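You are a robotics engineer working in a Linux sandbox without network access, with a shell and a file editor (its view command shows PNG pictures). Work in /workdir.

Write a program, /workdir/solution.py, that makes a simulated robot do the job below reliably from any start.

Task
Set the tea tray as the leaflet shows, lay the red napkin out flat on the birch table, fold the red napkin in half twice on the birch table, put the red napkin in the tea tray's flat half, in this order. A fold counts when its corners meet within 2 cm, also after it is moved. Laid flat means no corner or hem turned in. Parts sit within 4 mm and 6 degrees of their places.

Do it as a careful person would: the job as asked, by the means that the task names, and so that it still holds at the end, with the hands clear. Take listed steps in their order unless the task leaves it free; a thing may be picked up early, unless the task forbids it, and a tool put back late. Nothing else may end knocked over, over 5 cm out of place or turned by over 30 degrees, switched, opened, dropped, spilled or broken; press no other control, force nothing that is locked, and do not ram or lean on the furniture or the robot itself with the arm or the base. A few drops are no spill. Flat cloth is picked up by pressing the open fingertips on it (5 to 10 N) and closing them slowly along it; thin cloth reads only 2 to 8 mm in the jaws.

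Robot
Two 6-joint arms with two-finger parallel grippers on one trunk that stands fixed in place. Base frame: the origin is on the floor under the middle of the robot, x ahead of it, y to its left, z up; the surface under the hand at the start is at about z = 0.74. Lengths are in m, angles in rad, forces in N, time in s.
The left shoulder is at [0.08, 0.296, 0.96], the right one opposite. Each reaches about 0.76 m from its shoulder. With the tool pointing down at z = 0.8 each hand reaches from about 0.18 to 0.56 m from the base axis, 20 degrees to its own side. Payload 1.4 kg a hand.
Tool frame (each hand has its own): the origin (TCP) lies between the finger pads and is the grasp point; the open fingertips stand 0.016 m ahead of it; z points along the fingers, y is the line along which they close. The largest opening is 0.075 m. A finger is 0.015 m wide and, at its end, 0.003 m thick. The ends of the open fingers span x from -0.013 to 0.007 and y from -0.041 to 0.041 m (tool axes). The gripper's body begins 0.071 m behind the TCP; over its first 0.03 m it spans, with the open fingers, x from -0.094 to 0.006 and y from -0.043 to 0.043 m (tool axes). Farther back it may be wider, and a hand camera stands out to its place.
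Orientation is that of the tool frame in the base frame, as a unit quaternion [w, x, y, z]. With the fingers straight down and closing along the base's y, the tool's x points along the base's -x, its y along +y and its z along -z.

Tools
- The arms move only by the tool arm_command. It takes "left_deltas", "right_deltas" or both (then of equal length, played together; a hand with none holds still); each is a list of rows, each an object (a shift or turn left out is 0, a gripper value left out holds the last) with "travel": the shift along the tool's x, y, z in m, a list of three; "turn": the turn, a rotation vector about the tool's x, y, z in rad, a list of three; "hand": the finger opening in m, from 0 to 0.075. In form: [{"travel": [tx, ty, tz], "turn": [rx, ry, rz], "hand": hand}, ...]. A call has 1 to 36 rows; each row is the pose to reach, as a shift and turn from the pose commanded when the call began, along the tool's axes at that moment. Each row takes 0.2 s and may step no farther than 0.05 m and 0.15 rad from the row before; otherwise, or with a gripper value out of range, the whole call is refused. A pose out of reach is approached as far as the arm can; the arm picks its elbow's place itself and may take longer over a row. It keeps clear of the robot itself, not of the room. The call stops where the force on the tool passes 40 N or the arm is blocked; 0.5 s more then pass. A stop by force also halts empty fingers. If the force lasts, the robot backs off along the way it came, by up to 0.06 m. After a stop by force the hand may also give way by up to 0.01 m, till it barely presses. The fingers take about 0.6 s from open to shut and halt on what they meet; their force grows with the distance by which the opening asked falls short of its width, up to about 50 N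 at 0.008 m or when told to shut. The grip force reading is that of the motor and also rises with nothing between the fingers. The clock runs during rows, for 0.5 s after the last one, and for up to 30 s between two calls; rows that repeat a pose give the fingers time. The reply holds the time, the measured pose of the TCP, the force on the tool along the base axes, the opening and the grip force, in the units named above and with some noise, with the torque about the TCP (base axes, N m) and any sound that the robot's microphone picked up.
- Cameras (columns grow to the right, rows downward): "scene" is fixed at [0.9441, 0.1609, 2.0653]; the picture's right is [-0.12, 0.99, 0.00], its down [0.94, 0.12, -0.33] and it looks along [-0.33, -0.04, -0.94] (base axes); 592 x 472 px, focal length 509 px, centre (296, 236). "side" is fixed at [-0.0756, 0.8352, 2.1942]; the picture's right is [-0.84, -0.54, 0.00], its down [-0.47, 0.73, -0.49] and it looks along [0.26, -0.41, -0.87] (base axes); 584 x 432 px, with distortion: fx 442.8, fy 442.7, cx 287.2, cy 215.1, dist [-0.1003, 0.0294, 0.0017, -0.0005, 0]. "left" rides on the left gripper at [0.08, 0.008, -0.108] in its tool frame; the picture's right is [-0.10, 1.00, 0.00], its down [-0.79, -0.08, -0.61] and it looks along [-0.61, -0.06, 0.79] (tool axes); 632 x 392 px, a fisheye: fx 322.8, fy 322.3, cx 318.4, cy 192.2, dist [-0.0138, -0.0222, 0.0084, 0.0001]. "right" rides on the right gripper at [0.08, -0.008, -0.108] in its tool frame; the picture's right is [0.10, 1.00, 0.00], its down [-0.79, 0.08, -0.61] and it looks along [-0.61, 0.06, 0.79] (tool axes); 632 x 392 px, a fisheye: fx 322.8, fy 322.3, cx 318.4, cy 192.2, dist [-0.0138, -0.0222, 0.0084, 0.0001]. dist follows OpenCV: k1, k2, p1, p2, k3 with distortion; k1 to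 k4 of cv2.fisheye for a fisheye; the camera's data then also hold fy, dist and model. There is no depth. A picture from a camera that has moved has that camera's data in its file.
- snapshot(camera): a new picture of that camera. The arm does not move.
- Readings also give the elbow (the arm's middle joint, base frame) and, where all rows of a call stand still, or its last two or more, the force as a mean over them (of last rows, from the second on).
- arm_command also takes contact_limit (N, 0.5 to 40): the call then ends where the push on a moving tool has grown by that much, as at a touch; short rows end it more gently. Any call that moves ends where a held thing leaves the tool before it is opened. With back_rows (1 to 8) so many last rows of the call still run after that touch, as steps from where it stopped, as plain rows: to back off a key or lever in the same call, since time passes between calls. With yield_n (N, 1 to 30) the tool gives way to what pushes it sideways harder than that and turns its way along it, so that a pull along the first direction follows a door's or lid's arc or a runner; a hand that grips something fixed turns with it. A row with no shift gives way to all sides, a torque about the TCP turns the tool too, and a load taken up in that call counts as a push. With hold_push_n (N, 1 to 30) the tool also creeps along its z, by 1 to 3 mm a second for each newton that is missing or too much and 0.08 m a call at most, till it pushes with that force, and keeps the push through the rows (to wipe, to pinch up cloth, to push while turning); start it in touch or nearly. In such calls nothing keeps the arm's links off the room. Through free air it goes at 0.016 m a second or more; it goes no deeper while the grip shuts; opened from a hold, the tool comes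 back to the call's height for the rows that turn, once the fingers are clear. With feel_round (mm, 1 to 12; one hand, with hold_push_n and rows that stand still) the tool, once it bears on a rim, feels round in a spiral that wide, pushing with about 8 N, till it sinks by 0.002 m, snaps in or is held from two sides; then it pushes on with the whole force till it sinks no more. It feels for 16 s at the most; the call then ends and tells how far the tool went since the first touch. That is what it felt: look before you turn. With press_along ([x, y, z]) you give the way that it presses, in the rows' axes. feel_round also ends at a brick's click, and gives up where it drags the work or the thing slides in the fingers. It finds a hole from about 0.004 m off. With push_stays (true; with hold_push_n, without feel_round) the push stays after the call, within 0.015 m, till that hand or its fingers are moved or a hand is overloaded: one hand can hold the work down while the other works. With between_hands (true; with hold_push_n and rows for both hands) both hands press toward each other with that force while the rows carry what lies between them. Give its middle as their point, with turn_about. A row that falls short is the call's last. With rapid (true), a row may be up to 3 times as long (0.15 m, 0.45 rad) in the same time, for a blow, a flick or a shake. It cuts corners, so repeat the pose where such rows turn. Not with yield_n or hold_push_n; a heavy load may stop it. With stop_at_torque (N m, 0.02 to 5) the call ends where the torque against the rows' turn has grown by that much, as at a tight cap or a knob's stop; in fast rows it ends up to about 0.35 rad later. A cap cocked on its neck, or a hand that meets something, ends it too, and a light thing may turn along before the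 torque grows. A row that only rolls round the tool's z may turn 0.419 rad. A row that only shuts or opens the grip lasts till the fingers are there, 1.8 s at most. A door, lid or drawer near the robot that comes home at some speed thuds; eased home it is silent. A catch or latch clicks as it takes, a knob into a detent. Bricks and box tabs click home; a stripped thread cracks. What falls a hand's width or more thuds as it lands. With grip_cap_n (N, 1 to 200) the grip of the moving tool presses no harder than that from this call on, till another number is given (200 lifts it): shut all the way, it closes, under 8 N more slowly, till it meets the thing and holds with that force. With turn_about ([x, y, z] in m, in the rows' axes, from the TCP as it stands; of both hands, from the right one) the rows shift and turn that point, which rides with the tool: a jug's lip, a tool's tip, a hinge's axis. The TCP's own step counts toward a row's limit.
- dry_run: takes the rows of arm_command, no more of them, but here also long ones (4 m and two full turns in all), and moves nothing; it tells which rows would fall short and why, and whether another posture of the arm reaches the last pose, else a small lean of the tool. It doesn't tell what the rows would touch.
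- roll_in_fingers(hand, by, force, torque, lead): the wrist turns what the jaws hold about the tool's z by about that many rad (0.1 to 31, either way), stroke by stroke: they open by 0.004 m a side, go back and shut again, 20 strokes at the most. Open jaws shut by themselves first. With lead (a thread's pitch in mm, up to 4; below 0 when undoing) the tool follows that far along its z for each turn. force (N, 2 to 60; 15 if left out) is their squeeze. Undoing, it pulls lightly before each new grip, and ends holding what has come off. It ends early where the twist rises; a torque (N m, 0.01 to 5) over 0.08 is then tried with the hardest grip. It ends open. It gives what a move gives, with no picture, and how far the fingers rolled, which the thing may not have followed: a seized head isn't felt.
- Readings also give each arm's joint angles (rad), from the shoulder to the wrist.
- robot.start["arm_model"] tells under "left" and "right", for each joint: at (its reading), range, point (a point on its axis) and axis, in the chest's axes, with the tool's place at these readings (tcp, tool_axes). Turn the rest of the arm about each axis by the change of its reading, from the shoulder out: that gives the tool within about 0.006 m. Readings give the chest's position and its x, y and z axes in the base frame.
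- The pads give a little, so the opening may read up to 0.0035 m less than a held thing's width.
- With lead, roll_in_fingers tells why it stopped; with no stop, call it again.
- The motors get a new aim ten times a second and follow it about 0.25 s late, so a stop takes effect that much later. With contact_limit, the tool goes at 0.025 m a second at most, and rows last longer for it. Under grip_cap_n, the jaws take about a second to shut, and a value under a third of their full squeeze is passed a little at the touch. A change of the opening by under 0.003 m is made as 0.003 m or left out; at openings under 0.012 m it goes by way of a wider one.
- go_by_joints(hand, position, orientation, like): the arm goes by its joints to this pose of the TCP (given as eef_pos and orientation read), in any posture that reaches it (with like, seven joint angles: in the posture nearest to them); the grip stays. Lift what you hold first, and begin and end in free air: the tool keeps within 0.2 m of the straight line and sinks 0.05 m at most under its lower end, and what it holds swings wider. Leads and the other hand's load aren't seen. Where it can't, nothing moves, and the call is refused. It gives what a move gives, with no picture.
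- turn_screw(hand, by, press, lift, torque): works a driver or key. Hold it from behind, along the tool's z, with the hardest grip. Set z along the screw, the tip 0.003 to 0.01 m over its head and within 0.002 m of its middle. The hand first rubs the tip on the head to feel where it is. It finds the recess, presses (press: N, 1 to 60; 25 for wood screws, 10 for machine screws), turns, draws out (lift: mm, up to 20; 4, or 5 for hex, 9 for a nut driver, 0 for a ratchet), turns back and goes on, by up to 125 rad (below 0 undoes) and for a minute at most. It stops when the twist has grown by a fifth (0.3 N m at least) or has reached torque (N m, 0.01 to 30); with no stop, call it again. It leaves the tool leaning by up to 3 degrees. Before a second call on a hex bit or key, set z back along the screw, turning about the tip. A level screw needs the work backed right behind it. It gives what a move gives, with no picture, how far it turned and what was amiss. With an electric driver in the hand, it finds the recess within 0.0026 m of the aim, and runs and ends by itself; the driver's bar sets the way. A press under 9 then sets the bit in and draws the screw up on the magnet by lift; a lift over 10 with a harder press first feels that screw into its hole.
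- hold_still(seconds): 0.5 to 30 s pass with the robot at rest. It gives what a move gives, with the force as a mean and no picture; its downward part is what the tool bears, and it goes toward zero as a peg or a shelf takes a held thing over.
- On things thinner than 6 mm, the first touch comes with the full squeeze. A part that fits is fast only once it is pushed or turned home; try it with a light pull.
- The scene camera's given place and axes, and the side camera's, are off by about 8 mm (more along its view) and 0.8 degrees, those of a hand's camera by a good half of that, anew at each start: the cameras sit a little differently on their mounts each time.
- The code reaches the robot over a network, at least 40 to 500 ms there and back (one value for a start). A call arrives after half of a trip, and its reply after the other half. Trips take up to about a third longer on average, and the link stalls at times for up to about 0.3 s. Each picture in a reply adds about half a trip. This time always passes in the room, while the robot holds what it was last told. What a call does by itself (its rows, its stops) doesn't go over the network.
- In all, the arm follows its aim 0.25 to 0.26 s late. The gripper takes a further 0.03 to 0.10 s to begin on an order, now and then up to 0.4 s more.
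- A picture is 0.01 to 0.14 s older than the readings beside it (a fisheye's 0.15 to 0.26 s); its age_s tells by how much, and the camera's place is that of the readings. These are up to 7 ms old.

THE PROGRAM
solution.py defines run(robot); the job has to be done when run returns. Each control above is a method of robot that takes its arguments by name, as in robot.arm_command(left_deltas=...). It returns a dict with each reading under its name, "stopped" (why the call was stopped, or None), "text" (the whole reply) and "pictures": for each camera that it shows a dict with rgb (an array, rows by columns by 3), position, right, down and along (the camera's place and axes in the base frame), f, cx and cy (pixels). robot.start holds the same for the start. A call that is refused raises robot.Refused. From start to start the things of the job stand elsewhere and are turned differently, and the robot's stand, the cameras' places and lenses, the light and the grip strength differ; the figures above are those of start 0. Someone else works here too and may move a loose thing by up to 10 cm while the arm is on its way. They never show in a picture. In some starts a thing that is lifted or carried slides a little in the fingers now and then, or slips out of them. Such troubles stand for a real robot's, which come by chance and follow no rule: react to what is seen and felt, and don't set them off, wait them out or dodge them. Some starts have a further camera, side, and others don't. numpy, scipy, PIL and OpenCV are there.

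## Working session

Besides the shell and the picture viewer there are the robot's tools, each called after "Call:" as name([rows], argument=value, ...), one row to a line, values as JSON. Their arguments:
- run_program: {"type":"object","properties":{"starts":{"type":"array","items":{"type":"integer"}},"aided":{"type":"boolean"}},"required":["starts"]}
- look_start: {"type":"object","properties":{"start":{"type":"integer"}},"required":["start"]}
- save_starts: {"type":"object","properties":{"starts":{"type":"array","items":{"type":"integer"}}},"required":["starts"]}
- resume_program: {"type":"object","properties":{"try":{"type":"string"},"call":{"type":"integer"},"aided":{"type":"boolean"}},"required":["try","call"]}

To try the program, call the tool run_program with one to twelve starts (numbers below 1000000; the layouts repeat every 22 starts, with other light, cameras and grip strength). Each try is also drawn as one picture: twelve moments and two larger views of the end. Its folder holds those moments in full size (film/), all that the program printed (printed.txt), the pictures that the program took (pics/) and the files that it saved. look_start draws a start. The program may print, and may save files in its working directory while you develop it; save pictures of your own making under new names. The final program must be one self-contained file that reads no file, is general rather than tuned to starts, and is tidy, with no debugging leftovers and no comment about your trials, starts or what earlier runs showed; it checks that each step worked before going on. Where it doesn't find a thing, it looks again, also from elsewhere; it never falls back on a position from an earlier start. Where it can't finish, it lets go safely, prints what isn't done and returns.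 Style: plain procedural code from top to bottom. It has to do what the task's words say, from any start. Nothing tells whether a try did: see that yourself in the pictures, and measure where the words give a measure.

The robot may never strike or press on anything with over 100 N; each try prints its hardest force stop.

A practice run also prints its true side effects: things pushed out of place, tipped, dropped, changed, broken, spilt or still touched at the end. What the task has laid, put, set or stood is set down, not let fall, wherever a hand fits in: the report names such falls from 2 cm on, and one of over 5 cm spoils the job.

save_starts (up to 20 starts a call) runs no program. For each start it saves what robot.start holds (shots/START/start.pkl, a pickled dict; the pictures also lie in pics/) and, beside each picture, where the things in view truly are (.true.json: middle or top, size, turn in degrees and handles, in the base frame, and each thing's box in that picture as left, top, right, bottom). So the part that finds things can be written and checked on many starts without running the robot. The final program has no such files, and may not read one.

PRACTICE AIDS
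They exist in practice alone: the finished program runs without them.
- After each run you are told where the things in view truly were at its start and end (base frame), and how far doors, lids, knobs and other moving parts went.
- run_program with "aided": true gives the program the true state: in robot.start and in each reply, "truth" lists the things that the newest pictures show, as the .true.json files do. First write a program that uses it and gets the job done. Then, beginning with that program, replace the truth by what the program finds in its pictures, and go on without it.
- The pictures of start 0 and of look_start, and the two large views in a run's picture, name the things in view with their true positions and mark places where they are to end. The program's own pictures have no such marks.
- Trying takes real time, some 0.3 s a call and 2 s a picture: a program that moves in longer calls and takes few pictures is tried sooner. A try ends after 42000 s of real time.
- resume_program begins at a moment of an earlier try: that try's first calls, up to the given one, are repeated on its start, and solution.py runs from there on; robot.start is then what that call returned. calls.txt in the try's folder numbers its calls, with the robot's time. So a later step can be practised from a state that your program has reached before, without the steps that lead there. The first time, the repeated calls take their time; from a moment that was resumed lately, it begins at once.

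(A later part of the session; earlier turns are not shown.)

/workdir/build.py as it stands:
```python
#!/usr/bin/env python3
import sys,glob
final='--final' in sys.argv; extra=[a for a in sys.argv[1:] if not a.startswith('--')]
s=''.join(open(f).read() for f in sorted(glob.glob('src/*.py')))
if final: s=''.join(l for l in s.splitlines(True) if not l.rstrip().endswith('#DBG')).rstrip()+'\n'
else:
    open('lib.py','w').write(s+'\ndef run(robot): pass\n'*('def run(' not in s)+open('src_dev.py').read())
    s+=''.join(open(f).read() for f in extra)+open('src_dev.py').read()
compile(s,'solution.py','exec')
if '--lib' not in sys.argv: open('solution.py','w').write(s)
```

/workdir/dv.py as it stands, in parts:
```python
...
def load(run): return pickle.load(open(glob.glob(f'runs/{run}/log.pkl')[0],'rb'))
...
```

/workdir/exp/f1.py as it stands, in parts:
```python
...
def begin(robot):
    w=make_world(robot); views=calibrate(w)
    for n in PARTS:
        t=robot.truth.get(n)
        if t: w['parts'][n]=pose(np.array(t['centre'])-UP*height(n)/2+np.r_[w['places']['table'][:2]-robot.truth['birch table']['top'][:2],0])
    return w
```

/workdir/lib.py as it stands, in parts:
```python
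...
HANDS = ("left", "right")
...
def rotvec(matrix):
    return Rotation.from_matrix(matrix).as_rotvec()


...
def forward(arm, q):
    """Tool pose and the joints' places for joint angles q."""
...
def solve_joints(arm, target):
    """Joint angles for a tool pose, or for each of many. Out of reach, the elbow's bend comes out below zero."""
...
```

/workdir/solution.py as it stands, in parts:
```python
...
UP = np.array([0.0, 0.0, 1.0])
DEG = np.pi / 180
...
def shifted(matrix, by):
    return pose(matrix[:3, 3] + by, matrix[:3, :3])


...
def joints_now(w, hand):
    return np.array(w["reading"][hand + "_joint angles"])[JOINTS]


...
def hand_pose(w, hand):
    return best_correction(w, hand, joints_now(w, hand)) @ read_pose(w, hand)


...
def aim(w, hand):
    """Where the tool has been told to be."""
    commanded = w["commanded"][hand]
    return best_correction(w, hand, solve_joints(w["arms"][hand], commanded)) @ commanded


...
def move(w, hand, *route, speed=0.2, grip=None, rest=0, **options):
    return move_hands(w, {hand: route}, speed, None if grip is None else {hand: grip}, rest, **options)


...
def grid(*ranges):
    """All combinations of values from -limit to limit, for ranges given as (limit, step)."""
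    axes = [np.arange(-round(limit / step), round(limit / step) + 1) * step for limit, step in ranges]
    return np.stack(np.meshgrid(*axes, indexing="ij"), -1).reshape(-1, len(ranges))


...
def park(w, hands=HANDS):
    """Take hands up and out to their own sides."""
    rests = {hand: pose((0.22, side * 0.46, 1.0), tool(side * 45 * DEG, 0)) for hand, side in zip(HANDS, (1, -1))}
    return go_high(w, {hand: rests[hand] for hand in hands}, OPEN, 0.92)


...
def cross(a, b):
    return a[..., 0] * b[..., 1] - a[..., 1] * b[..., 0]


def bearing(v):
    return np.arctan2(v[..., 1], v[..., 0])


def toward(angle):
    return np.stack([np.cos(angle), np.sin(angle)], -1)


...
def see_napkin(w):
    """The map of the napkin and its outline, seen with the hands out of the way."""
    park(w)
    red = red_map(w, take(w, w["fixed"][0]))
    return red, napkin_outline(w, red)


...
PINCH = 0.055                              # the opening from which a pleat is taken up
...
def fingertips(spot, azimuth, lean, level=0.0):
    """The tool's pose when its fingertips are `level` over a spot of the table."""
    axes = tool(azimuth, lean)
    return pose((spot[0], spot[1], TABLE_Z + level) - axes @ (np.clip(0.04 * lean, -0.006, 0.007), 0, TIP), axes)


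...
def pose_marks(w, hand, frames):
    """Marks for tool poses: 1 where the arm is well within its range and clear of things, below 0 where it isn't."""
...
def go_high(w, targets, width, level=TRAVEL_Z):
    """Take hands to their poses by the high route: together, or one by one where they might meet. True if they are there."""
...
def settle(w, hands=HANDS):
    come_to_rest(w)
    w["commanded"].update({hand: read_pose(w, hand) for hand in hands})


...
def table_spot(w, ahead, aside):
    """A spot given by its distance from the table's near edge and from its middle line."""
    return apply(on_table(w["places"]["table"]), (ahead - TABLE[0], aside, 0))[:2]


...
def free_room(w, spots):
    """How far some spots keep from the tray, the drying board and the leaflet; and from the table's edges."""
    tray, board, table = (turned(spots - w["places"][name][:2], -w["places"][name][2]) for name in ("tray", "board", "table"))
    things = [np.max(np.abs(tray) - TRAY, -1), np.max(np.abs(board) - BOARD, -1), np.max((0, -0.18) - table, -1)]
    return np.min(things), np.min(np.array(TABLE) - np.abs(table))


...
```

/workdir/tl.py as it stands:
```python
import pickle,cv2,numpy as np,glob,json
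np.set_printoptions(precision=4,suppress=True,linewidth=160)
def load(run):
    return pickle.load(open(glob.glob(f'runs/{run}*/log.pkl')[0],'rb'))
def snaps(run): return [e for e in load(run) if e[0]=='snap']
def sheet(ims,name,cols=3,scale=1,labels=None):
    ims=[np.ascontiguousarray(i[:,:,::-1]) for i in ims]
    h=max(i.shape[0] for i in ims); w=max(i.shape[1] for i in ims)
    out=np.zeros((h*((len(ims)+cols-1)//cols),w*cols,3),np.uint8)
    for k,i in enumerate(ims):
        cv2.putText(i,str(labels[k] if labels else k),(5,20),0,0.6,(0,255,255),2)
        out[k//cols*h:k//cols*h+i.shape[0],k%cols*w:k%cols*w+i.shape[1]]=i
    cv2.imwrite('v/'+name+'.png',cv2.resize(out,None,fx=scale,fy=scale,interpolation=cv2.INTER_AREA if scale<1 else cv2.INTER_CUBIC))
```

```bash
cd /workdir && cat src/c_room.py && ls runs | tail -30 && cat cl.py cs.py t47.py t48.py
```

```text
# ---------------------------------------------------------------- table, drying board and tray

TABLE = np.array([0.4, 0.6])             # half sizes
BOARD = np.array([0.039, 0.2495])
TRAY = np.array([0.1094, 0.1854])
BOARD_TOP = 0.008
TRAY_FLOOR, TRAY_INSERT, TRAY_RIM = 0.005, 0.0143, 0.021
TRAY_INSIDE = np.array([0.104, 0.1798])
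INSERT_EDGE = 0.0266                       # the flat half lies to the right of this line
RECESSES = {"mint tea tin": (0.0525, 0.1408, 0.0254), "sugar pot": (0.0524, 0.0613, 0.0224),
            "tea cup": (-0.0521, 0.1048, 0.0294)}
FURNITURE = ("table", "board", "tray")


def box_outline(half, height, eye, step, counts, inset):
    """The silhouette of a flat box: its foot on the sides that face the eye, its top on the others."""
    edges = []
    for axis in (0, 1):
        for side in (-1, 1):
            outward, along = side * np.eye(3)[axis], np.eye(3)[1 - axis] * (half[1 - axis] - inset)
            middle = outward * half[axis] + UP * (0 if side * eye[axis] > half[axis] else height)
            edges.append(edge(middle - along, middle + along, outward, step, counts[axis]))
    return np.vstack(edges)


def furniture_outline(name, eye):
    """The outline of the table, board or tray in its own frame, for an eye given in that frame."""
    if name == "table":
        return box_outline(TABLE, 0, eye, -BRIGHTER, (50, 30), 0.02)
    if name == "board":
        return box_outline(BOARD, BOARD_TOP, eye, (0.3, 0.0, -1.0), (36, 8), 0.008)
    edges = [ring((x, y, TRAY_INSERT), radius, BRIGHTER) for x, y, radius in RECESSES.values()]
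    edges.append(edge((-0.09, INSERT_EDGE, TRAY_INSERT), (0.09, INSERT_EDGE, TRAY_INSERT), (0, 1, 0), BRIGHTER))
    for side in (-1, 1):
        x, z = side * TRAY_INSIDE[0], TRAY_RIM if side * eye[0] > TRAY_INSIDE[0] else TRAY_INSERT
        edges.append(edge((x, 0.035, z), (x, 0.165, z), (-side, 0, 0), BRIGHTER, 16))
    y, z = TRAY_INSIDE[1], TRAY_RIM if eye[1] > TRAY_INSIDE[1] else TRAY_INSERT
    edges.append(edge((-0.09, y, z), (0.09, y, z), (0, -1, 0), BRIGHTER, 16))
    return np.vstack(edges + [box_outline(TRAY, TRAY_RIM, eye, BRIGHTER, (24, 14), 0.015)])


def room_outline(places, camera, names=FURNITURE):
    frames = {name: on_table(places[name]) for name in names}
    return np.vstack([placed(frame, furniture_outline(name, apply(inverse(frame), camera[:3, 3])))
                      for name, frame in frames.items()])


def search_furniture(view, name, around, ranges, blur):
    """The best place (x, y, yaw) of the table, board or tray in a picture, among those round a given one."""
    best = (-np.inf, None)
    shifts = grid(*ranges[:2])
    for (yaw,) in grid(ranges[2]):
        place = np.add(around, (0, 0, yaw))
        outline = room_outline({name: place}, view["pose"], [name])[::2]
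        scores = match_scores(view, outline, outline[:, :3] + np.c_[shifts, 0 * shifts[:, 0]][:, None], blur)
        if scores.max() > best[0]:
            best = (scores.max(), place + np.r_[shifts[scores.argmax()], 0])
    return best[1]


def fit_furniture(view, name, place):
    """Refine the place of the table, board or tray in one picture; also tells how well it fits."""
    def model(x):
        return view["pose"], room_outline({name: x}, view["pose"], [name]), []

    place, _, found = fit(place, np.array([0.02, 0.02, 0.1]), [(view, range(3), model)], (5, 4, 3, 2, 2))
    return place, agreement(found)[0]


def find_furniture(w, view, name):
    """Look for the table, board or tray anywhere before the robot."""
    if name == "table":
        around, ranges = (0.65, 0.0, 0), ((0.3, 0.012), (0.4, 0.012), (9 * DEG, 1.5 * DEG))
    else:
        around = w["places"]["table"] + (-0.15, 0, 0)
        ranges = ((0.24, 0.008), (0.4, 0.008), (36 * DEG if name == "tray" else 12 * DEG, 3 * DEG))
    place = search_furniture(view, name, around, ranges, 2.0)
    place = search_furniture(view, name, place, ((0.012, 0.003), (0.012, 0.003), (3 * DEG, DEG)), 1.0)
    return fit_furniture(view, name, place)


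# ---------------------------------------------------------------- calibration

def finger_outline(width):
    """The fingertips as their own camera sees them, in the tool frame."""
    back = np.linspace(0.05, 1, 14)
    z, edges = TIP - 0.036 * back, []
    for side in (-1, 1):
        outer = np.c_[0.007 + 0 * z, side * (width / 2 + 0.0014 + 0.0046 * back + 0.0027 * back ** 2), z]
        inner = np.c_[-0.0056 - 0.0262 * back, side * width / 2 + 0 * z, z]
        end = np.array([0.0047, side * (width / 2 + 0.001), TIP])
        edges += [outline_of(outer, unit(np.gradient(outer, axis=0)), (0, side, 0), BRIGHTER),
                  outline_of(inner, unit(np.gradient(inner, axis=0)), (0, -side, 0), BRIGHTER),
                  edge(end - (0, 0.0004, 0), end + (0, 0.0004, 0), (0.8, 0, 0.6), BRIGHTER, 4)]
    return np.vstack(edges)


def finger_view(w, hand, views):
    """The mean of a hand's pictures, in which only its fingers stay sharp; sets the camera's seat by them."""
    view = dict(views[0], rgb=np.mean([v["rgb"] for v in views], 0), free=np.ones_like(views[0]["free"]), blurred={})
    outline, mount = finger_outline(view["openings"][hand]), w["mounts"][hand]
    shifts = grid((0.012, 0.001), (0.012, 0.001), (0.018, 0.002))
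    scores = match_scores(view, outline, outline[:, :3] - (shifts @ mount[:3, :3].T)[:, None], 1.5, mount)
    w["errors"][hand][15:] = np.r_[shifts[scores.argmax()], 0, 0, 0]
    return view


def rough_turn(w, view):
    """The turn of a hand camera about its own place that best lays the room's outline on the picture."""
    camera = view["pose"]
    for limit, step, blur in ((9 * DEG, 1.5 * DEG, 5.0), (1.5 * DEG, 0.5 * DEG, 2.0)):
        outline = room_outline(w["places"], camera)[::2]
        turns = Rotation.from_rotvec(grid((limit, step), (limit, step), (limit, step))).as_matrix()
        candidates = (outline[:, :3] - camera[:3, 3]) @ turns + camera[:3, 3]
        best = turns[match_scores(view, outline, candidates, blur, camera).argmax()]
        camera = pose(camera[:3, 3], best @ camera[:3, :3])
    return camera


def adjust(w, views, fingers, reaches):
    """Fit the arms' and cameras' errors and the furniture's places to all pictures at once."""
    blocks = {name: (w["places"][name], w["places"][name], np.array([0.05, 0.05, 0.1])) for name in FURNITURE}
    for name, errors in w["errors"].items():
        sigma = ARM_SIGMA if name in HANDS else np.r_[0.008, 0.008, 0.016, [0.014] * 3]
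        blocks[name] = (errors, 0 * errors, sigma)
    ends = np.cumsum([len(block[0]) for block in blocks.values()])
    where = {name: np.arange(end - len(blocks[name][0]), end) for name, end in zip(blocks, ends)}

    def room_model(view):
        def model(x):
            camera = camera_pose(w, view, x[where[view["name"]]])
            return camera, room_outline({name: x[where[name]] for name in FURNITURE}, camera), []
        return view, np.r_[np.arange(9), where[view["name"]]], model

    def finger_model(view):
        hand = view["name"]
        outline = np.tile(finger_outline(view["openings"][hand]), (3, 1))
        return view, where[hand][15:], lambda x: (w["mounts"][hand] @ small_motion(x[where[hand][15:]]), outline, [])

    x, expected, sigma = (np.concatenate(part) for part in zip(*blocks.values()))
    models = [room_model(view) for view in views] + [finger_model(view) for view in fingers]
    x, _, found = fit(x, sigma, models, reaches, expected)
    w["places"].update({name: x[where[name]] for name in FURNITURE})
    w["errors"].update({name: x[where[name]] for name in w["errors"]})
    for view in views:
        view["pose"] = camera_pose(w, view, w["errors"][view["name"]])
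        view["free"] = free_area(w, view)
    return found


def first_errors(w, hand, views):
    """Start an arm's errors from the camera poses that its pictures suggest one by one."""
    seen = []
    for view in views:
        view["free"] = free_area(w, view)
        start = rough_turn(w, view)

        def model(x):
            return start @ small_motion(x), room_outline(w["places"], start), []

        x, covariance, found = fit(np.zeros(6), np.r_[[0.02] * 3, [0.05] * 3], [(view, range(6), model)],
                                   (12, 9, 7, 5, 4, 3, 2))
        if agreement(found)[0] > 0.45:
            seen.append((view, start @ small_motion(x), np.sqrt(np.diag(covariance)) + np.r_[[0.005] * 3, [0.01] * 3]))
    free = np.arange(15)

    def misfit(x):
        errors = np.r_[x, w["errors"][hand][15:]]
        gaps = [(inverse(camera) @ camera_pose(w, view, errors), sigma) for view, camera, sigma in seen]
        return np.concatenate([x / ARM_SIGMA[free]] + [np.r_[gap[:3, 3], rotvec(gap[:3, :3])] / s for gap, s in gaps])

    w["errors"][hand][free] = least_squares(misfit, np.zeros(15), x_scale=ARM_SIGMA[free], loss="soft_l1").x


def table_tint(w, views):
    """The colour that one camera gives the table top."""
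    spots = grid((0.36, 0.02), (0.56, 0.02), (0, 1))
    spots = apply(on_table(w["places"]["table"]), spots[spots[:, 0] < 0])
    seen = [(view, project(view, spots)) for view in views]
    colours = [sample(view["rgb"], pixels)[sample(view["free"], pixels) > 0.99] for view, pixels in seen]
    return np.median(chroma(np.vstack(colours)), 0).astype(np.float32)


def reachable_look(w, hand, position, azimuth, lean):
    """A pose to look from: the one asked for, leaned farther out and drawn in as the arm needs."""
    position = np.array(position, float)
    for _ in range(12):
        for extra in (0, 5 * DEG, 10 * DEG, 15 * DEG):
            target = pose(position, tool(azimuth, lean + extra))
            if joint_room(w, hand, target) > 0.08:
                return target
        position[:2] -= 0.02 * unit(position[:2] - w["arms"][hand]["base"][:2])
    return target


def park(w, hands=HANDS):
    """Take hands up and out to their own sides."""
    rests = {hand: pose((0.22, side * 0.46, 1.0), tool(side * 45 * DEG, 0)) for hand, side in zip(HANDS, (1, -1))}
    return go_high(w, {hand: rests[hand] for hand in hands}, OPEN, 0.92)


def calibration_poses(w):
    board, tray, table = (w["places"][name] for name in ("board", "tray", "table"))
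    near, right = table[0] - TABLE[0], table[1] - TABLE[1]
    looks = {"left": [(board[0] - 0.065, board[1] + 0.17, 0.96, 15, -10), (board[0] - 0.065, board[1], 0.97, 0, -10),
                      (board[0] - 0.065, board[1] - 0.19, 0.96, -15, -10), (near + 0.15, board[1] - 0.25, 0.92, -60, 15),
                      (tray[0] - 0.08, tray[1] - 0.06, 0.9, 30, 10), (tray[0] - 0.02, tray[1] + 0.12, 0.88, 15, 30),
                      (tray[0] - 0.08, tray[1] + 0.22, 0.92, -35, 10)],
             "right": [(near + 0.1, board[1] - 0.35, 0.95, 60, 0), (near + 0.2, board[1] - 0.36, 0.89, 70, 25),
                       (near + 0.1, board[1] - 0.42, 0.92, 15, -10), (near + 0.04, right + 0.16, 0.95, -40, -15),
                       (near + 0.2, right + 0.25, 0.9, 80, 15), (near + 0.03, right + 0.25, 0.98, 30, -10)]}
    return {hand: [reachable_look(w, hand, look[:3], look[3] * DEG, look[4] * DEG) for look in looks[hand]]
            for hand in HANDS}


def calibrate(w):
    """Find the furniture, and learn from it how the cameras and the arms differ from their readings."""
    park(w)
    for _ in range(3):
        fixed = [take(w, name) for name in w["fixed"]]
        w["places"] = {}
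        for name in FURNITURE:
            w["places"][name], share = find_furniture(w, fixed[0], name)
            print(name, w["places"][name], share)  #DBG
        views, fingers = {}, []
        for hand, targets in calibration_poses(w).items():
            views[hand] = []
            for target in targets:
                move(w, hand, target, grip=OPEN, rest=2)
                views[hand].append(take(w, hand))
            park(w, [hand])
            fingers.append(finger_view(w, hand, views[hand]))
            first_errors(w, hand, views[hand])
        everything = fixed[:1] + views["left"] + views["right"]
        for view in everything:
            view["pose"] = camera_pose(w, view, w["errors"][view["name"]])
        found = adjust(w, everything, fingers, (12, 9, 7, 5, 4, 3, 2, 2))
        shares = [agreement([one])[0] for one in found]
        print("calibration", np.round(shares, 2), w["places"], w["errors"])  #DBG
        if np.mean(shares) > 0.6 and min(shares[-2:]) > 0.5:
            views[fixed[0]["name"]] = fixed[:1]
            w["table tint"] = {name: table_tint(w, views[name]) for name in views}
            return views["left"][:3] + fixed[:1]
    raise RuntimeError("the table, the drying board and the tray could not be made out")

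047_start154
047_start155
047_start157
047_start158
047_start160
047_start161
047_start166
047_start169
048_start154
048_start155
048_start156
048_start159
048_start160
048_start161
048_start163
048_start166
048_start167
048_start174
049_start176
049_start177
049_start179
049_start181
049_start182
049_start184
049_start185
049_start186
049_start188
049_start190
049_start192
049_start195
# condensed cloth log: cl.py RUN [starts]
import sys,glob,re
for d in sorted(glob.glob(f'runs/{sys.argv[1]}_start*')):
    if len(sys.argv)>2 and d.split('start')[-1] not in sys.argv[2].split(','): continue
    out=[]; op=''
    for l in open(d+'/dbg.txt'):
        if l.startswith('SHOT') and ' open ' in l: op=l.split()[6]
        if l.startswith('FLAT'): out.append((re.findall(r"'(\w+)'",l) or ['-'])[0][:3]+op[-3:].replace('1.0','*'))
        elif l.startswith(('RESULT','FAILED','PARTS FAILED','Trace')): out.append(l.strip())
        elif l.startswith(('FOLD','TRAY')): out.append('\n     '+re.sub(r'\.(?=[ \]])','',' '.join(l.split())))
        elif l.startswith(('  fold','  to tray')): out.append(re.sub(r"['{} ]",'',l.strip()))
    print(d[5:],' '.join(out))
# cs.py RUN [tags] [cams] : sheet of SHOT pictures; scene pictures are redrawn from above
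from dv import *
import sys,re
def topim(w,v,res=.002,level=.002):
    tb=w['places']['table']; xs=tb[0]+np.arange(.08,-.44,-res); ys=tb[1]+np.arange(.2 if '-w' in sys.argv else -.0,-.62,-res)
    return np.clip(top_view(v,v['rgb'],xs,ys,level),0,255).astype(np.uint8).copy()
if __name__=='__main__':
    a=[x for x in sys.argv[1:] if x[0]!='-']; tags=a[1].split(',') if len(a)>1 and a[1]!='all' else None; cams=a[2].split(',') if len(a)>2 else ['scene']
    ims=[];L=[];cols=0
    for d in sorted(sum([glob.glob(f'runs/{x}*') for x in a[0].split(',')],[])):
        run=d[5:]; n=0; log=load(run)
        for l in open(d+'/dbg.txt'):
            if l.startswith('SHOT') and (tags is None or l.split()[2] in tags):
                c=int(l.split()[1]); w=state(run,c)
                while c<len(log) and log[c][0]=='snapshot':
                    if log[c][1]['camera'] in cams:
                        v=view_at(w,log,c)
                        im=topim(w,v) if v['name']=='scene' else cv2.resize(np.uint8(255*(v['rgb'][:,120:520]/255)**.8),(310,260),interpolation=cv2.INTER_AREA) if v['name'] in HANDS else cv2.resize(np.uint8(v['rgb']),(310,260))
                        ims.append(im); L.append(f'{run[9:]} {l.split()[2]} {v["name"][0]}'); n+=1
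                    c+=1
        cols=max(cols,n)
    cols=int(a[3]) if len(a)>3 else min(cols,6)
    sheet(ims,'a',cols,float(a[4]) if len(a)>4 else 1,L)
# t47.py RUN starts tags : top views (with true corners) at the last SHOT of each tag
from dv import *
import sys
ims=[];L=[]
def top(w,v,T,res=.0016,left=-.02):
    tb=w['places']['table']; xs=tb[0]+np.arange(0.0,-.46,-res); ys=tb[1]+np.arange(left,left-.5,-res)
    im=np.clip(top_view(v,v['rgb'],xs,ys,.004),0,255).astype(np.uint8).copy()
    P=lambda p:(int((ys[0]-p[1])/res),int((xs[0]-p[0])/res))
    if 'red napkin' in T:
        c=apply(on_table(tb)@inverse(on_table(np.r_[T['birch table']['top'][:2],0])),T['red napkin']['own_corners'])
        for i,p in enumerate(c):
            cv2.circle(im,P(p),2,(0,255,255),-1); cv2.putText(im,str(i),np.add(P(p),[(-12,-4),(4,-4),(4,12),(-12,12)][i]).tolist(),0,.45,(0,255,255),1)
    return im
tags=sys.argv[3].split(',')
for s in sys.argv[2].split(','):
    for d in sorted(sum([glob.glob(f'runs/{r}_start{s}') for r in sys.argv[1].split(',')],[])):
      run=d[5:]; log=load(run)
      for tag in tags:
        ls=[l for l in open(f'runs/{run}/dbg.txt') if l.startswith('SHOT') and l.split()[2]==tag]
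        if not ls: ims.append(np.zeros((288,313,3),np.uint8)); L.append(''); continue
        c=int(ls[-1 if tag=='flat' else 0].split()[1]); w=state(run,c); v=view_at(w,log,c)
        ims.append(top(w,v,v['truth'],left=.33 if tag=='tray' else -.02)); L.append(f'{run[:3]} {s} {tag}')
    import dv; dv._L.clear()
sheet(ims,'a',int(sys.argv[4]) if len(sys.argv)>4 else 6,1,L)
# t48.py RUN starts n : hand pictures at the n-th 'hang' after RESULT
from dv import *
import sys,dv
ims=[];L=[]
for s in sys.argv[2].split(','):
    run=f'{sys.argv[1]}_start{s}'; log=load(run); t=open(f'runs/{run}/dbg.txt').read(); t=t[t.find('RESULT'):] if 'RESULT' in t else t
    ls=[l for l in t.split('\n') if l.startswith('SHOT') and l.split()[2]==(sys.argv[4] if len(sys.argv)>4 else 'hang')]
    for n in map(int,sys.argv[3].split(',')):
        if n>=len(ls): continue
        c=int(ls[n].split()[1])
        while c<len(log) and log[c][0]=='snapshot':
            cam=log[c][1]['camera']; im=log[c][2]['pictures'][cam]['rgb']
            ims.append(cv2.resize(np.uint8(255*(im/255)**.75),(442,274),interpolation=cv2.INTER_AREA)); L.append(f'{s} {cam}'); c+=1
    dv._L.clear()
sheet(ims,'a',4,1,L)
```

```bash
cd /workdir && cp -r src src_bak9
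cat dv.py | head -70; grep -n "def look" -A32 src/d_parts.py; grep -n "def high_route" -A22 src/d_parts.py; grep -n "def take" -A22 src/b_vision.py
```

```text
import pickle,cv2,numpy as np,glob,json
from lib import *
from tl import sheet
np.set_printoptions(precision=4,suppress=True,linewidth=170)
def load(run): return pickle.load(open(glob.glob(f'runs/{run}/log.pkl')[0],'rb'))
def world(run,tag):
    return pickle.load(open(f'runs/{run}/w_{tag}.pkl','rb'))
class One:
    def __init__(s,r): s.r=r; s.log=[]
    def snapshot(s,camera): return s.r
def view_at(w,log,i):
    j=max(k for k in range(i) if 'left_eef_pos' in log[k][2])
    w['reading']=log[j][2]; w['robot']=One(log[i][2])
    v=take(w,log[i][1]['camera']); v['call']=i; v['truth']={t['name']:t for t in log[i][2].get('truth') or []}
    return v
def views(w,log,names=None):
    return [view_at(w,log,i) for i,e in enumerate(log) if e[0]=='snapshot' and (names is None or e[1]['camera'] in names)]
def draw(view,outline,good=None,scale=2,camera=None,im=None,color=None):
    if im is None: im=cv2.resize(np.clip(view['rgb'],0,255).astype(np.uint8),None,fx=scale,fy=scale,interpolation=cv2.INTER_CUBIC)
    px=project(view,outline[:,:3],camera)
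    for k,p in enumerate(px):
        if abs(p).max()<3000:
            c=color or ((0,255,0) if good is None or good[k] else (255,0,255))
            cv2.circle(im,tuple(np.round(((p+.5)*scale-.5)*16).astype(int)),16,c,-1,cv2.LINE_AA,4)
    return im
def alltruth(log):
    T={}
    for e in log:
        for t in e[2].get('truth') or []: T.setdefault(t['name'],t)
    return T
import io,contextlib
def quiet(f,*a,**k):
    o=io.StringIO()
    with contextlib.redirect_stdout(o): r=f(*a,**k)
    return r,o.getvalue()
_L={}
def state(run,c):
    if run not in _L: _L[run]=load(run),pickle.load(open(f'runs/{run}/states.pkl','rb'))
    log,S=_L[run]; w=pickle.loads(S[c]); j=max(k for k in range(c) if 'left_eef_pos' in log[k][2]); w['reading']=log[j][2]; w['robot']=One(log[c][2])
    w['robot'].truth={t['name']:t for t in log[c][2].get('truth') or []}
    return w
def calls(run):
    if run not in _L: _L[run]=load(run),pickle.load(open(f'runs/{run}/states.pkl','rb'))
    return sorted(_L[run][1])
def overlay(w,v,name,frame=None,size=200,scale=2):
    f=w['parts'][name] if frame is None else frame
    o=part_outline(name,f,v['pose'][:3,3]); o=o[~hidden(o[:,:3],v['pose'][:3,3],drums_of({name:f}))]
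    vv=dict(v,rgb=255*(v['rgb']/255)**.7); im=draw(vv,o,scale=scale,color=(255,0,255))
    c=project(v,apply(f,UP*height(name)/2))
    return cv2.getRectSubPix(im,(int(size*scale),int(size*scale)),tuple(float(a) for a in c*scale))
217:def look(w, hand):
218-    """A picture of a hand's camera; the furniture in it corrects the hand's pose and the tray's place."""
219-    remember(w)  #DBG
220-    view = take(w, hand)
221-    starts = [np.eye(4), inverse(view["pose"]) @ w["local"][hand] @ view["pose"]]
222-    x, found = max((fit_room(w, view, start) for start in starts), key=lambda result: agreement(result[1])[1])
223-    if found[0][0].sum() > 80 and agreement(found[:1])[0] < 0.4:
224-        place, share = search_tray(view, w["places"]["tray"])
225-        print("  tray moved?", place, w["places"]["tray"], share)  #DBG
226-        if share > 0.5:
227-            move_tray(w, place)
228-            x, found = fit_room(w, view, starts[0])
229-    print("  look", len(w["robot"].log) - 1, np.round([agreement([one]) for one in found], 2).ravel(), np.round(x * 1000, 1))  #DBG
230-    if agreement(found)[0] > 0.35:
231-        w["local"][hand] = view["pose"] @ small_motion(x[:6]) @ inverse(view["pose"])
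232-        move_tray(w, w["places"]["tray"] + x[6:9])
233-        w["parts"].update({name: shifted(w["parts"][name], np.r_[x[9:], 0]) for name in w["set"][-1:]})
234-    return dict(view, pose=w["local"][hand] @ view["pose"])
235-
236-
237-def search_tray(view, around):
238-    """Look for a tray that has been moved; also tells how well the place found fits."""
239-    place = search_furniture(view, "tray", around, ((0.11, 0.005), (0.11, 0.005), (20 * DEG, 2 * DEG)), 4.0)
240-    place = search_furniture(view, "tray", place, ((0.006, 0.0015), (0.006, 0.0015), (2 * DEG, 0.5 * DEG)), 1.5)
241-    return fit_furniture(view, "tray", place)
242-
243-
244-def near_poses(frame, shifts):
245-    frames = np.tile(frame, (len(shifts), 1, 1))
246-    frames[:, :3, 3] += shifts
247-    return frames
248-
249-
428:def high_route(w, hand, target, level=TRAVEL_Z):
429-    """Poses that lead up over all that stands on the table, across by the joints, and down to a pose."""
430-    arm, corners = w["arms"][hand], [shifted(end, UP * max(0, level - end[2, 3])) for end in (aim(w, hand), target)]
431-    for index, corner in enumerate(corners):
432-        drawn_back = [corner @ pose((0, 0, -back)) for back in np.arange(0, 0.1, 0.01)]
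433-        corners[index] = max(drawn_back, key=lambda end: min(0.05, joint_room(w, hand, end)))
434-    first, last = (np.clip(solve_joints(arm, as_read(w, hand, end)), *(arm["range"] + (0.08, -0.08)).T) for end in corners)
435-    across = [best_correction(w, hand, q) @ forward(arm, q)[0] for q in np.linspace(first, last, 7)]
436-    return [shifted(step, UP * max(0, level - 0.02 - step[2, 3])) for step in across] + [target]
437-
438-
439-def travel(w, hand, target, **options):
440-    """Go to a pose by the high route, and come to rest. True if the hand has got there."""
441-    done = any(move(w, hand, *high_route(w, hand, target), **options) for _ in range(3))
442-    come_to_rest(w)
443-    return done
444-
445-
446-def holds(w, hand):
447-    return abs(opening(w, hand) + 0.001 - 2 * PARTS[w["held"][hand][0]]["grip"][0]) < 0.005
448-
449-
450-def let_go(w, hand):
9:def take(w, name):
10-    """A new picture, with its lens and what is needed to work out where it was taken from."""
11-    picture = w["robot"].snapshot(camera=name)["pictures"][name]
12-    view = {"name": name, "rgb": picture["rgb"].astype(np.float32), "stated": stated_pose(picture),
13-            "focal": np.array([picture["f"], picture.get("fy", picture["f"])]),
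14-            "centre": np.array([picture["cx"], picture["cy"]]) - 0.5,
15-            "dist": picture.get("dist"), "fisheye": picture.get("model") == "fisheye", "blurred": {},
16-            "joints": {hand: joints_now(w, hand) for hand in HANDS},
17-            "openings": {hand: opening(w, hand) for hand in HANDS}}
18-    view["pose"] = camera_pose(w, view, w["errors"][name])
19-    view["free"] = free_area(w, view)
20-    return view
21-
22-
23-def camera_pose(w, view, errors):
24-    name = view["name"]
25-    if name in HANDS:
26-        return correction(w["arms"][name], errors, view["joints"][name]) @ view["stated"] @ small_motion(errors[15:])
27-    return view["stated"] @ small_motion(errors)
28-
29-
30-def lens(view, local):
31-    """Pixels of points that are given in the camera's own axes."""
```

```bash
cd /workdir && grep -n "CHECKPOINT" runs/049_start{176,179,182,185,184,188}/dbg.txt | grep -v "flat[0-9]" | sed 's/runs.049_//; s/.dbg.txt:[0-9]*//' | tr '\n' ';'; echo; sed -n '/RESULT/,$p' runs/049_start185/dbg.txt | cut -c1-220
```

```text
start176:CHECKPOINT parts call 333 t 492.5;start176:CHECKPOINT flat call 420 t 662.1;start176:CHECKPOINT fold1 call 449 t 727.9;start176:CHECKPOINT fold2 call 473 t 787.5;start176:CHECKPOINT fold2 call 489 t 818.5;start176:CHECKPOINT tray call 507 t 850.7;start179:CHECKPOINT parts call 389 t 648.4;start179:CHECKPOINT flat call 429 t 729.8;start179:CHECKPOINT fold1 call 458 t 803.6;start179:CHECKPOINT fold2 call 484 t 865.6;start179:CHECKPOINT fold2 call 501 t 898.9;start179:CHECKPOINT tray call 519 t 932.6;start182:CHECKPOINT parts call 378 t 698.8;start182:CHECKPOINT flat call 470 t 898.6;start182:CHECKPOINT fold1 call 499 t 970.0;start182:CHECKPOINT fold2 call 523 t 1042.2;start182:CHECKPOINT tray call 544 t 1087.4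;start185:CHECKPOINT parts call 538 t 905.4;start185:CHECKPOINT flat call 649 t 1132.2;start185:CHECKPOINT fold1 call 679 t 1200.2;start185:CHECKPOINT fold2 call 705 t 1272.2;start185:CHECKPOINT tray call 727 t 1314.4;start184:CHECKPOINT parts call 304 t 471.6;start184:CHECKPOINT flat call 408 t 684.8;start184:CHECKPOINT fold1 call 438 t 750.8;start184:CHECKPOINT fold2 call 463 t 807.9;start184:CHECKPOINT tray call 485 t 844.5;start188:CHECKPOINT parts call 315 t 481.9;start188:CHECKPOINT flat call 457 t 747.8;start188:CHECKPOINT fold1 call 487 t 817.2;start188:CHECKPOINT fold2 call 512 t 882.4;start188:CHECKPOINT tray call 534 t 925.1;
RESULT True
  fold 1.13 {'l': [(-77, 10), (-150, 36)], 'r': [(-257, 10), (-5, 31)]}
  look 655 [ 0.  0.  1. 26.] [-0.2 -1.1  1.3  7.3 -3.3 -4.1  0.   0.   0.   0.   0. ]
  look 656 [ 0.  0.  1. 13.] [ 1.7  1.8 -1.3 -3.6  4.9  2.4  0.   0.   0.   0.   0. ]
  cloth shift {'left': (array([-4., -0.]), 1.0), 'right': (array([2., 2.]), 0.99)}
  pinch left 0.002 [-0.6 -0.5  0.1]
  pinch right 0.002 [ 3.4 -4.9  1.6]
  taut 1 [297. 286. 270.]
SHOT 669 hang t 1177 open 0.13 top 188 sides [307, 12, 306, 27] diag [313, 301] z [62, 38, 30, 46] w [20, 20]
SHOT 679 fold1 t 1200 open 0.51 top 10 sides [310, 10, 309, 4] diag [313, 306] z [1, 10, 2, 1] w [751, 748]
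FOLD1 10:309 20:313 21:10 30:4 31:305 32:309 [149. 315. 156. 306.] 9 0.491
CHECKPOINT fold1 call 679 t 1200.2
  fold 0.63 {'l': [(-60, 40), (-90, 41)], 'r': [(-240, 10), (90, 41)]}
  look 685 [ 0.  0.  1. 45.] [-0.4 -1.5 -0.3 11.9  0.2 -3.8  0.   0.   0.   0.   0. ]
  look 686 [  0.93 260.     0.65  13.  ] [ 2.3  0.3 -1.  -1.4  4.8  9.5 -0.1  0.2 -0.1  0.   0. ]
  cloth shift {'left': (array([-0.,  2.]), 0.99), 'right': (array([-0., -2.]), 0.99)}
  pinch left 0.002 [  9.  -14.   -0.1]
  pinch right 0.0031 [0.5 0.  1. ]
SHOT 696 hang t 1250 open 0.07 top 198 sides [43, 18, 29, 12] diag [38, 36] z [32, 52, 35, 33] w [20, 31]
SHOT 705 fold2 t 1272 open 0.27 top 18 sides [18, 16, 4, 9] diag [13, 16] z [1, 12, 4, 3] w [751, 745]
FOLD2 10:17 20:13 21:15 30:9 31:15 32:4 [157. 156. 153. 162.] 3 0.256
CHECKPOINT fold2 call 705 t 1272.2
  to tray 0.96 {'l': [(-87, 10), (-3, 20)]}
  look 709 [ 0.    0.    0.95 21.  ] [ 0.3 -2.   1.1  6.6 -2.8 -5.3  0.   0.   0.   0.   0. ]
  cloth shift {'left': (array([-0., -4.]), 0.98)}
  pinch left 0.0014 [-14.9  -2.7   0.9]
SHOT 717 hang t 1300 open 0.25 top 49 sides [66, 60, 10, 9] diag [19, 63] z [1, 32, 5, 3] w [14, 745]
SHOT 719 laid t 1303 open 0.26 top 36 sides [64, 56, 10, 10] diag [20, 59] z [29, 15, 34, 32] w [14, 745]
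SHOT 727 tray t 1314 open 0.26 top 38 sides [63, 56, 10, 9] diag [20, 59] z [30, 16, 34, 32] w [745, 745]
TRAY 10:62 20:19 21:55 30:9 31:59 32:10 [166. 145. 150. 187.] 18 0.26
CHECKPOINT tray call 727 t 1314.4
```

```bash
cd /workdir && cat > exp/k1.py <<'E'
def run(robot):
    w=begin(robot); red,o=see_napkin(w); data=[]
    for hand,leans in (('left',(0,25,45)),('right',(0,25,45))):
        for lean in leans:
            best=None
            for u,v in grid((.2,.04),(.24,.04))+(.24,-.34):
                s=table_spot(w,u,v); d=cdist([s],o).min()
                if d<.08 or cv2.pointPolygonTest(np.float32(o),tuple(map(float,s)),False)>0 or min(free_room(w,s[None]))<.05: continue
                az=bearing(s-w['arms'][hand]['base'][:2]); f=fingertips(s,az+(.4 if lean==25 else 0),lean*DEG)
                m=pose_marks(w,hand,f[None])[0]+np.linalg.norm(s-w['arms'][hand]['base'][:2])
                if pose_marks(w,hand,f[None])[0]>.5 and (best is None or m>best[0]): best=(m,f,az)
            if not best: print('none',hand,lean); continue
            _,f,az=best
            go_high(w,{hand:shifted(f,.04*UP)},PINCH); move(w,hand,shifted(f,.012*UP),speed=.04); settle(w,[hand])
            base=aim(w,hand); r=np.r_[toward(az),0]; t=np.cross(UP,r)
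            offs=[-UP*z for z in (.004,.008,.012,.016,.02,.024,.028)]+[-UP*.028+x for x in (-.01*r,-.02*r,-.01*r,0*r,.01*t,.02*t,0*t,-.02*t,0*t)]+[-UP*z for z in (.022,.016,.01,0)]
            for k,d in enumerate(offs):
                ok=move(w,hand,shifted(base,d),speed=.04,rest=3); R=w['reading']
                data.append((hand,lean,k,w['commanded'][hand].copy(),joints_now(w,hand),np.array(R[hand+'_ft_force']),np.array(R[hand+'_moment']),f,hand_pose(w,hand)))
                print(hand,lean,k,np.round(d*1000),np.round((hand_pose(w,hand)-f)[:3,3]*1000,1),R[hand+'_ft_force'],ok)
                if not ok: break
            move(w,hand,shifted(base,.03*UP),speed=.05)
        park(w,[hand])
    pickle.dump((data,w['arms']),open('data.pkl','wb'))
E
./build.py exp/f1.py exp/k1.py && grep -c "def run" solution.py
```

```text
4
```

Call:
run_program(starts=[176,187], aided=true)

```text
start 176: the program ran to its end; ended at 324 s after 184 calls; force stops 0; side effects: none; picture: runs/050_start176/film.png
truly, at the start (base frame, m): wooden tea tray middle [0.516, 0.351, 0.751], turned -86.0 degrees; tea cup middle [0.338, 0.543, 0.784], turned 59.0 degrees; mint tea tin middle [0.294, 0.283, 0.778], turned -112.0 degrees; sugar pot middle [0.341, 0.213, 0.77], turned 107.0 degrees; tea infuser middle [0.315, 0.46, 0.775], turned -90.0 degrees; cup lid middle [0.315, 0.37, 0.763], turned -90.0 degrees; sugar pot lid middle [0.285, 0.121, 0.757], turned -139.0 degrees; red napkin middle [0.42, -0.223, 0.756], its own corners [[0.445, -0.117, 0.765], [0.452, -0.228, 0.741], [0.47, -0.364, 0.75], [0.321, -0.165, 0.741]], 35% lying open; birch table top [0.63, 0.17, 0.74], turned -90.0 degrees; tea tray's flat half top [0.522, 0.274, 0.745], turned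 -86.0 degrees; drying board middle [0.315, 0.34, 0.744], turned -90.0 degrees
truly, at the end (base frame, m): wooden tea tray middle [0.516, 0.351, 0.751], turned -86.0 degrees; tea cup middle [0.338, 0.543, 0.784], turned 59.0 degrees; mint tea tin middle [0.294, 0.283, 0.778], turned -112.0 degrees; sugar pot middle [0.341, 0.213, 0.77], turned 107.0 degrees; tea infuser middle [0.315, 0.46, 0.775], turned -90.0 degrees; cup lid middle [0.315, 0.37, 0.763], turned -90.0 degrees; sugar pot lid middle [0.285, 0.121, 0.757], turned -139.0 degrees; red napkin middle [0.42, -0.223, 0.756], its own corners [[0.445, -0.117, 0.765], [0.452, -0.228, 0.741], [0.47, -0.364, 0.75], [0.321, -0.165, 0.741]], 35% lying open; birch table top [0.63, 0.17, 0.74], turned -90.0 degrees; tea tray's flat half top [0.522, 0.274, 0.745], turned -86.0 degrees; moisture meter middle [0.25, -0.617, 0.91], turned 90.0 degrees; copper watering jug middle [0.038, -0.681, 0.962], turned -70.0 degrees; drying board middle [0.315, 0.34, 0.744], turned -90.0 degrees; seedling tray middle [0.52, -0.66, 0.934], turned 90.0 degrees

start 187: the program ran to its end; ended at 327 s after 159 calls; force stops 0; side effects: none; picture: runs/050_start187/film.png
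truly, at the start (base frame, m): wooden tea tray middle [0.612, 0.294, 0.751], turned -97.0 degrees; tea cup middle [0.397, 0.529, 0.784], turned -122.0 degrees; mint tea tin middle [0.415, 0.234, 0.778], turned -90.0 degrees; sugar pot middle [0.365, 0.141, 0.768], turned -120.0 degrees; tea infuser middle [0.385, 0.414, 0.775], turned -2.0 degrees; cup lid middle [0.425, 0.322, 0.763], turned 83.0 degrees; sugar pot lid middle [0.361, 0.062, 0.753], turned 37.0 degrees; red napkin middle [0.515, -0.267, 0.757], its own corners [[0.525, -0.186, 0.763], [0.566, -0.271, 0.741], [0.558, -0.402, 0.741], [0.401, -0.204, 0.741]], 37% lying open; birch table top [0.73, 0.12, 0.74], turned -90.0 degrees; tea tray's flat half top [0.603, 0.218, 0.745], turned -97.0 degrees; drying board middle [0.415, 0.29, 0.744], turned -90.0 degrees
truly, at the end (base frame, m): wooden tea tray middle [0.612, 0.294, 0.751], turned -97.0 degrees; tea cup middle [0.397, 0.529, 0.784], turned -122.0 degrees; mint tea tin middle [0.415, 0.234, 0.778], turned -90.0 degrees; sugar pot middle [0.365, 0.141, 0.768], turned -120.0 degrees; tea infuser middle [0.385, 0.414, 0.775], turned -2.0 degrees; cup lid middle [0.425, 0.322, 0.763], turned 83.0 degrees; sugar pot lid middle [0.361, 0.062, 0.753], turned 37.0 degrees; red napkin middle [0.515, -0.267, 0.756], its own corners [[0.526, -0.186, 0.763], [0.566, -0.271, 0.741], [0.558, -0.402, 0.741], [0.401, -0.204, 0.741]], 37% lying open; birch table top [0.73, 0.12, 0.74], turned -90.0 degrees; tea tray's flat half top [0.603, 0.218, 0.745], turned -97.0 degrees; moisture meter middle [0.35, -0.667, 0.91], turned 90.0 degrees; copper watering jug middle [0.138, -0.731, 0.962], turned -70.0 degrees; drying board middle [0.415, 0.29, 0.744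], turned -90.0 degrees; soaking bowl middle [-0.07, -0.68, 0.928], turned 90.0 degrees
```

```bash
cd /workdir && cat > t52.py <<'E'
from dv import *
import sys
def jac(arm,q):
    T,P=forward(arm,q); J=[]
    for s in np.eye(6)*1e-5:
        U=forward(arm,q+s)[0]; J.append(np.r_[(U-T)[:3,3],rotvec(U[:3,:3]@T[:3,:3].T)]/1e-5)
    return np.array(J).T
for s in ('176','187'):
    data,arms=pickle.load(open(f'runs/050_start{s}/data.pkl','rb'))
    for hand in HANDS:
        X=[];Y=[];G=[]
        for h,lean,k,cmd,q,F,M,f,hp in data:
            if h!=hand: continue
            arm=arms[h]; dq=solve_joints(arm,cmd)-q; tau=-jac(arm,q).T@np.r_[F,M]; X.append(dq);Y.append(tau);G.append(lean)
        X,Y,G=map(np.array,(X,Y,G))
        if not len(X): continue
        for g in set(G): X[G==g]-=X[G==g].mean(0); Y[G==g]-=Y[G==g].mean(0)
        K=(X*Y).sum(0)/(X*X).sum(0); print(s,hand,np.round(K,1),'res',np.round((Y-K*X).std(0),2),'sd',np.round(Y.std(0),2))
E
python3 t52.py; grep -E "^(left|right) (0|45) " runs/050_start176/dbg.txt | awk 'NR<=20 || (NR>60 && NR<=80)' | cut -c1-110
```

```text
176 left [299.9 357.1 138.   21.1  17.3  10.5] res [0.39 1.5  1.64 0.81 0.12 0.05] sd [1.36 4.28 2.   0.95 0.25 0.13]
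176 right [332.5 279.8 102.7  38.1  18.2  12.5] res [0.44 1.61 2.14 1.35 0.14 0.07] sd [1.22 2.63 2.21 1.53 0.28 0.13]
187 left [309.2 357.3 102.7  27.7  19.3  12.7] res [0.47 1.38 1.88 1.11 0.12 0.08] sd [1.42 3.83 2.01 1.39 0.25 0.15]
187 right [332.5 346.5 170.9  27.   14.6  10.6] res [0.46 1.81 2.19 1.43 0.13 0.08] sd [1.15 3.23 2.4  1.53 0.26 0.14]
left 0 0 [-0. -0. -4.] [-1.1 -2.  11.8] [-0.4, -0.7, 2.9] True
left 0 1 [-0. -0. -8.] [-1.4 -1.4  7.3] [-1.1, -0.9, 1.5] True
left 0 2 [ -0.  -0. -12.] [-1.2 -1.2  3.9] [-1.5, -0.2, 4.6] True
left 0 3 [ -0.  -0. -16.] [-1.4 -0.8  3.1] [0.4, -1.8, 9.6] True
left 0 4 [ -0.  -0. -20.] [-1.2 -0.6  2.5] [5.4, -5.0, 14.4] True
left 0 5 [ -0.  -0. -24.] [-2.1 -0.9  1.9] [4.5, -3.0, 18.3] True
left 0 6 [ -0.  -0. -28.] [-2.2 -0.4  0.9] [2.7, -1.6, 22.2] True
left 0 7 [ -8.   6. -28.] [-4.1  1.1 -0.1] [4.9, -4.2, 22.8] True
left 0 8 [-16.  12. -28.] [-5.3  1.9 -0.5] [5.1, -5.2, 24.5] True
left 0 9 [ -8.   6. -28.] [-3.3  0.7  0.1] [-0.8, -1.5, 23.2] True
left 0 10 [  0.  -0. -28.] [-2.  -0.3  0.8] [-3.4, -0.1, 22.8] True
left 0 11 [  6.   8. -28.] [-0.3  1.6  1.4] [-5.4, -3.9, 22.7] True
left 0 12 [ 12.  16. -28.] [1.1 2.9 2.4] [-5.0, -7.0, 23.4] True
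left 0 13 [  0.   0. -28.] [-1.9 -0.3  1. ] [-3.3, 1.2, 22.9] True
left 0 14 [-12. -16. -28.] [-5.7 -5.4  1.9] [5.4, 5.4, 24.9] True
left 0 15 [  0.   0. -28.] [-2.6  0.   0.7] [2.7, -3.3, 21.9] True
left 0 16 [ -0.  -0. -22.] [-1.7 -0.4  2.5] [4.7, -4.1, 15.9] True
left 0 17 [ -0.  -0. -16.] [-1.4 -0.8  3.4] [5.3, -4.8, 9.2] True
left 0 18 [ -0.  -0. -10.] [-1.2 -0.7  4. ] [-3.0, 0.8, 3.4] True
left 0 19 [-0. -0. -0.] [-1.1 -0.9  9.1] [-0.4, -0.6, -2.2] True
right 45 0 [-0. -0. -4.] [-1.8  3.   8.8] [1.3, 0.3, 3.0] True
right 45 1 [-0. -0. -8.] [-2.1  2.8  4. ] [-10.8, -4.2, 3.6] True
right 45 2 [ -0.  -0. -12.] [-1.8  3.   1.2] [-7.3, -1.9, 3.9] True
right 45 3 [ -0.  -0. -16.] [-1.3  3.  -1.9] [0.3, 0.6, 3.2] True
right 45 4 [ -0.  -0. -20.] [-2.3  2.  -7.3] [-9.1, -2.7, 3.0] True
right 45 5 [ -0.  -0. -24.] [-1.9  2.2 -9.8] [-12.4, -3.7, 6.9] True
right 45 6 [ -0.  -0. -28.] [  0.1   2.8 -10.8] [-13.8, -4.8, 8.5] True
right 45 7 [ -9.  -3. -28.] [-0.6  2.5 -8.7] [9.7, 3.6, 0.3] True
right 45 8 [-19.  -6. -28.] [-8.6  0.9 -7.7] [10.1, 2.9, -1.5] True
right 45 9 [ -9.  -3. -28.] [-6.   1.8 -9.6] [-11.9, -3.8, 6.5] True
right 45 10 [  0.   0. -28.] [  2.9   3.5 -10.1] [-13.3, -3.6, 5.0] True
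right 45 11 [ -3.   9. -28.] [ 1.1  9.4 -9.9] [-12.6, -7.2, 6.1] True
right 45 12 [ -6.  19. -28.] [-0.4 17.2 -9.7] [-11.6, -7.6, 6.3] True
right 45 13 [ -0.   0. -28.] [  2.8   8.2 -10. ] [2.7, 4.0, 4.8] True
right 45 14 [  6. -19. -28.] [  8.8 -11.3  -9.6] [-1.8, -0.2, 3.7] True
right 45 15 [ -0.   0. -28.] [ 6.1 -1.8 -9.9] [-2.4, -5.0, 5.4] True
right 45 16 [ -0.  -0. -22.] [ 6.1 -0.8 -8.1] [7.1, 1.0, -1.5] True
right 45 17 [ -0.  -0. -16.] [ 1.7  1.  -6.3] [8.2, 2.5, -3.6] True
right 45 18 [ -0.  -0. -10.] [ 1.4  1.  -1.4] [9.8, 3.8, -4.5] True
right 45 19 [-0. -0. -0.] [1.2 0.9 8.7] [8.1, 2.7, -4.9] True
```

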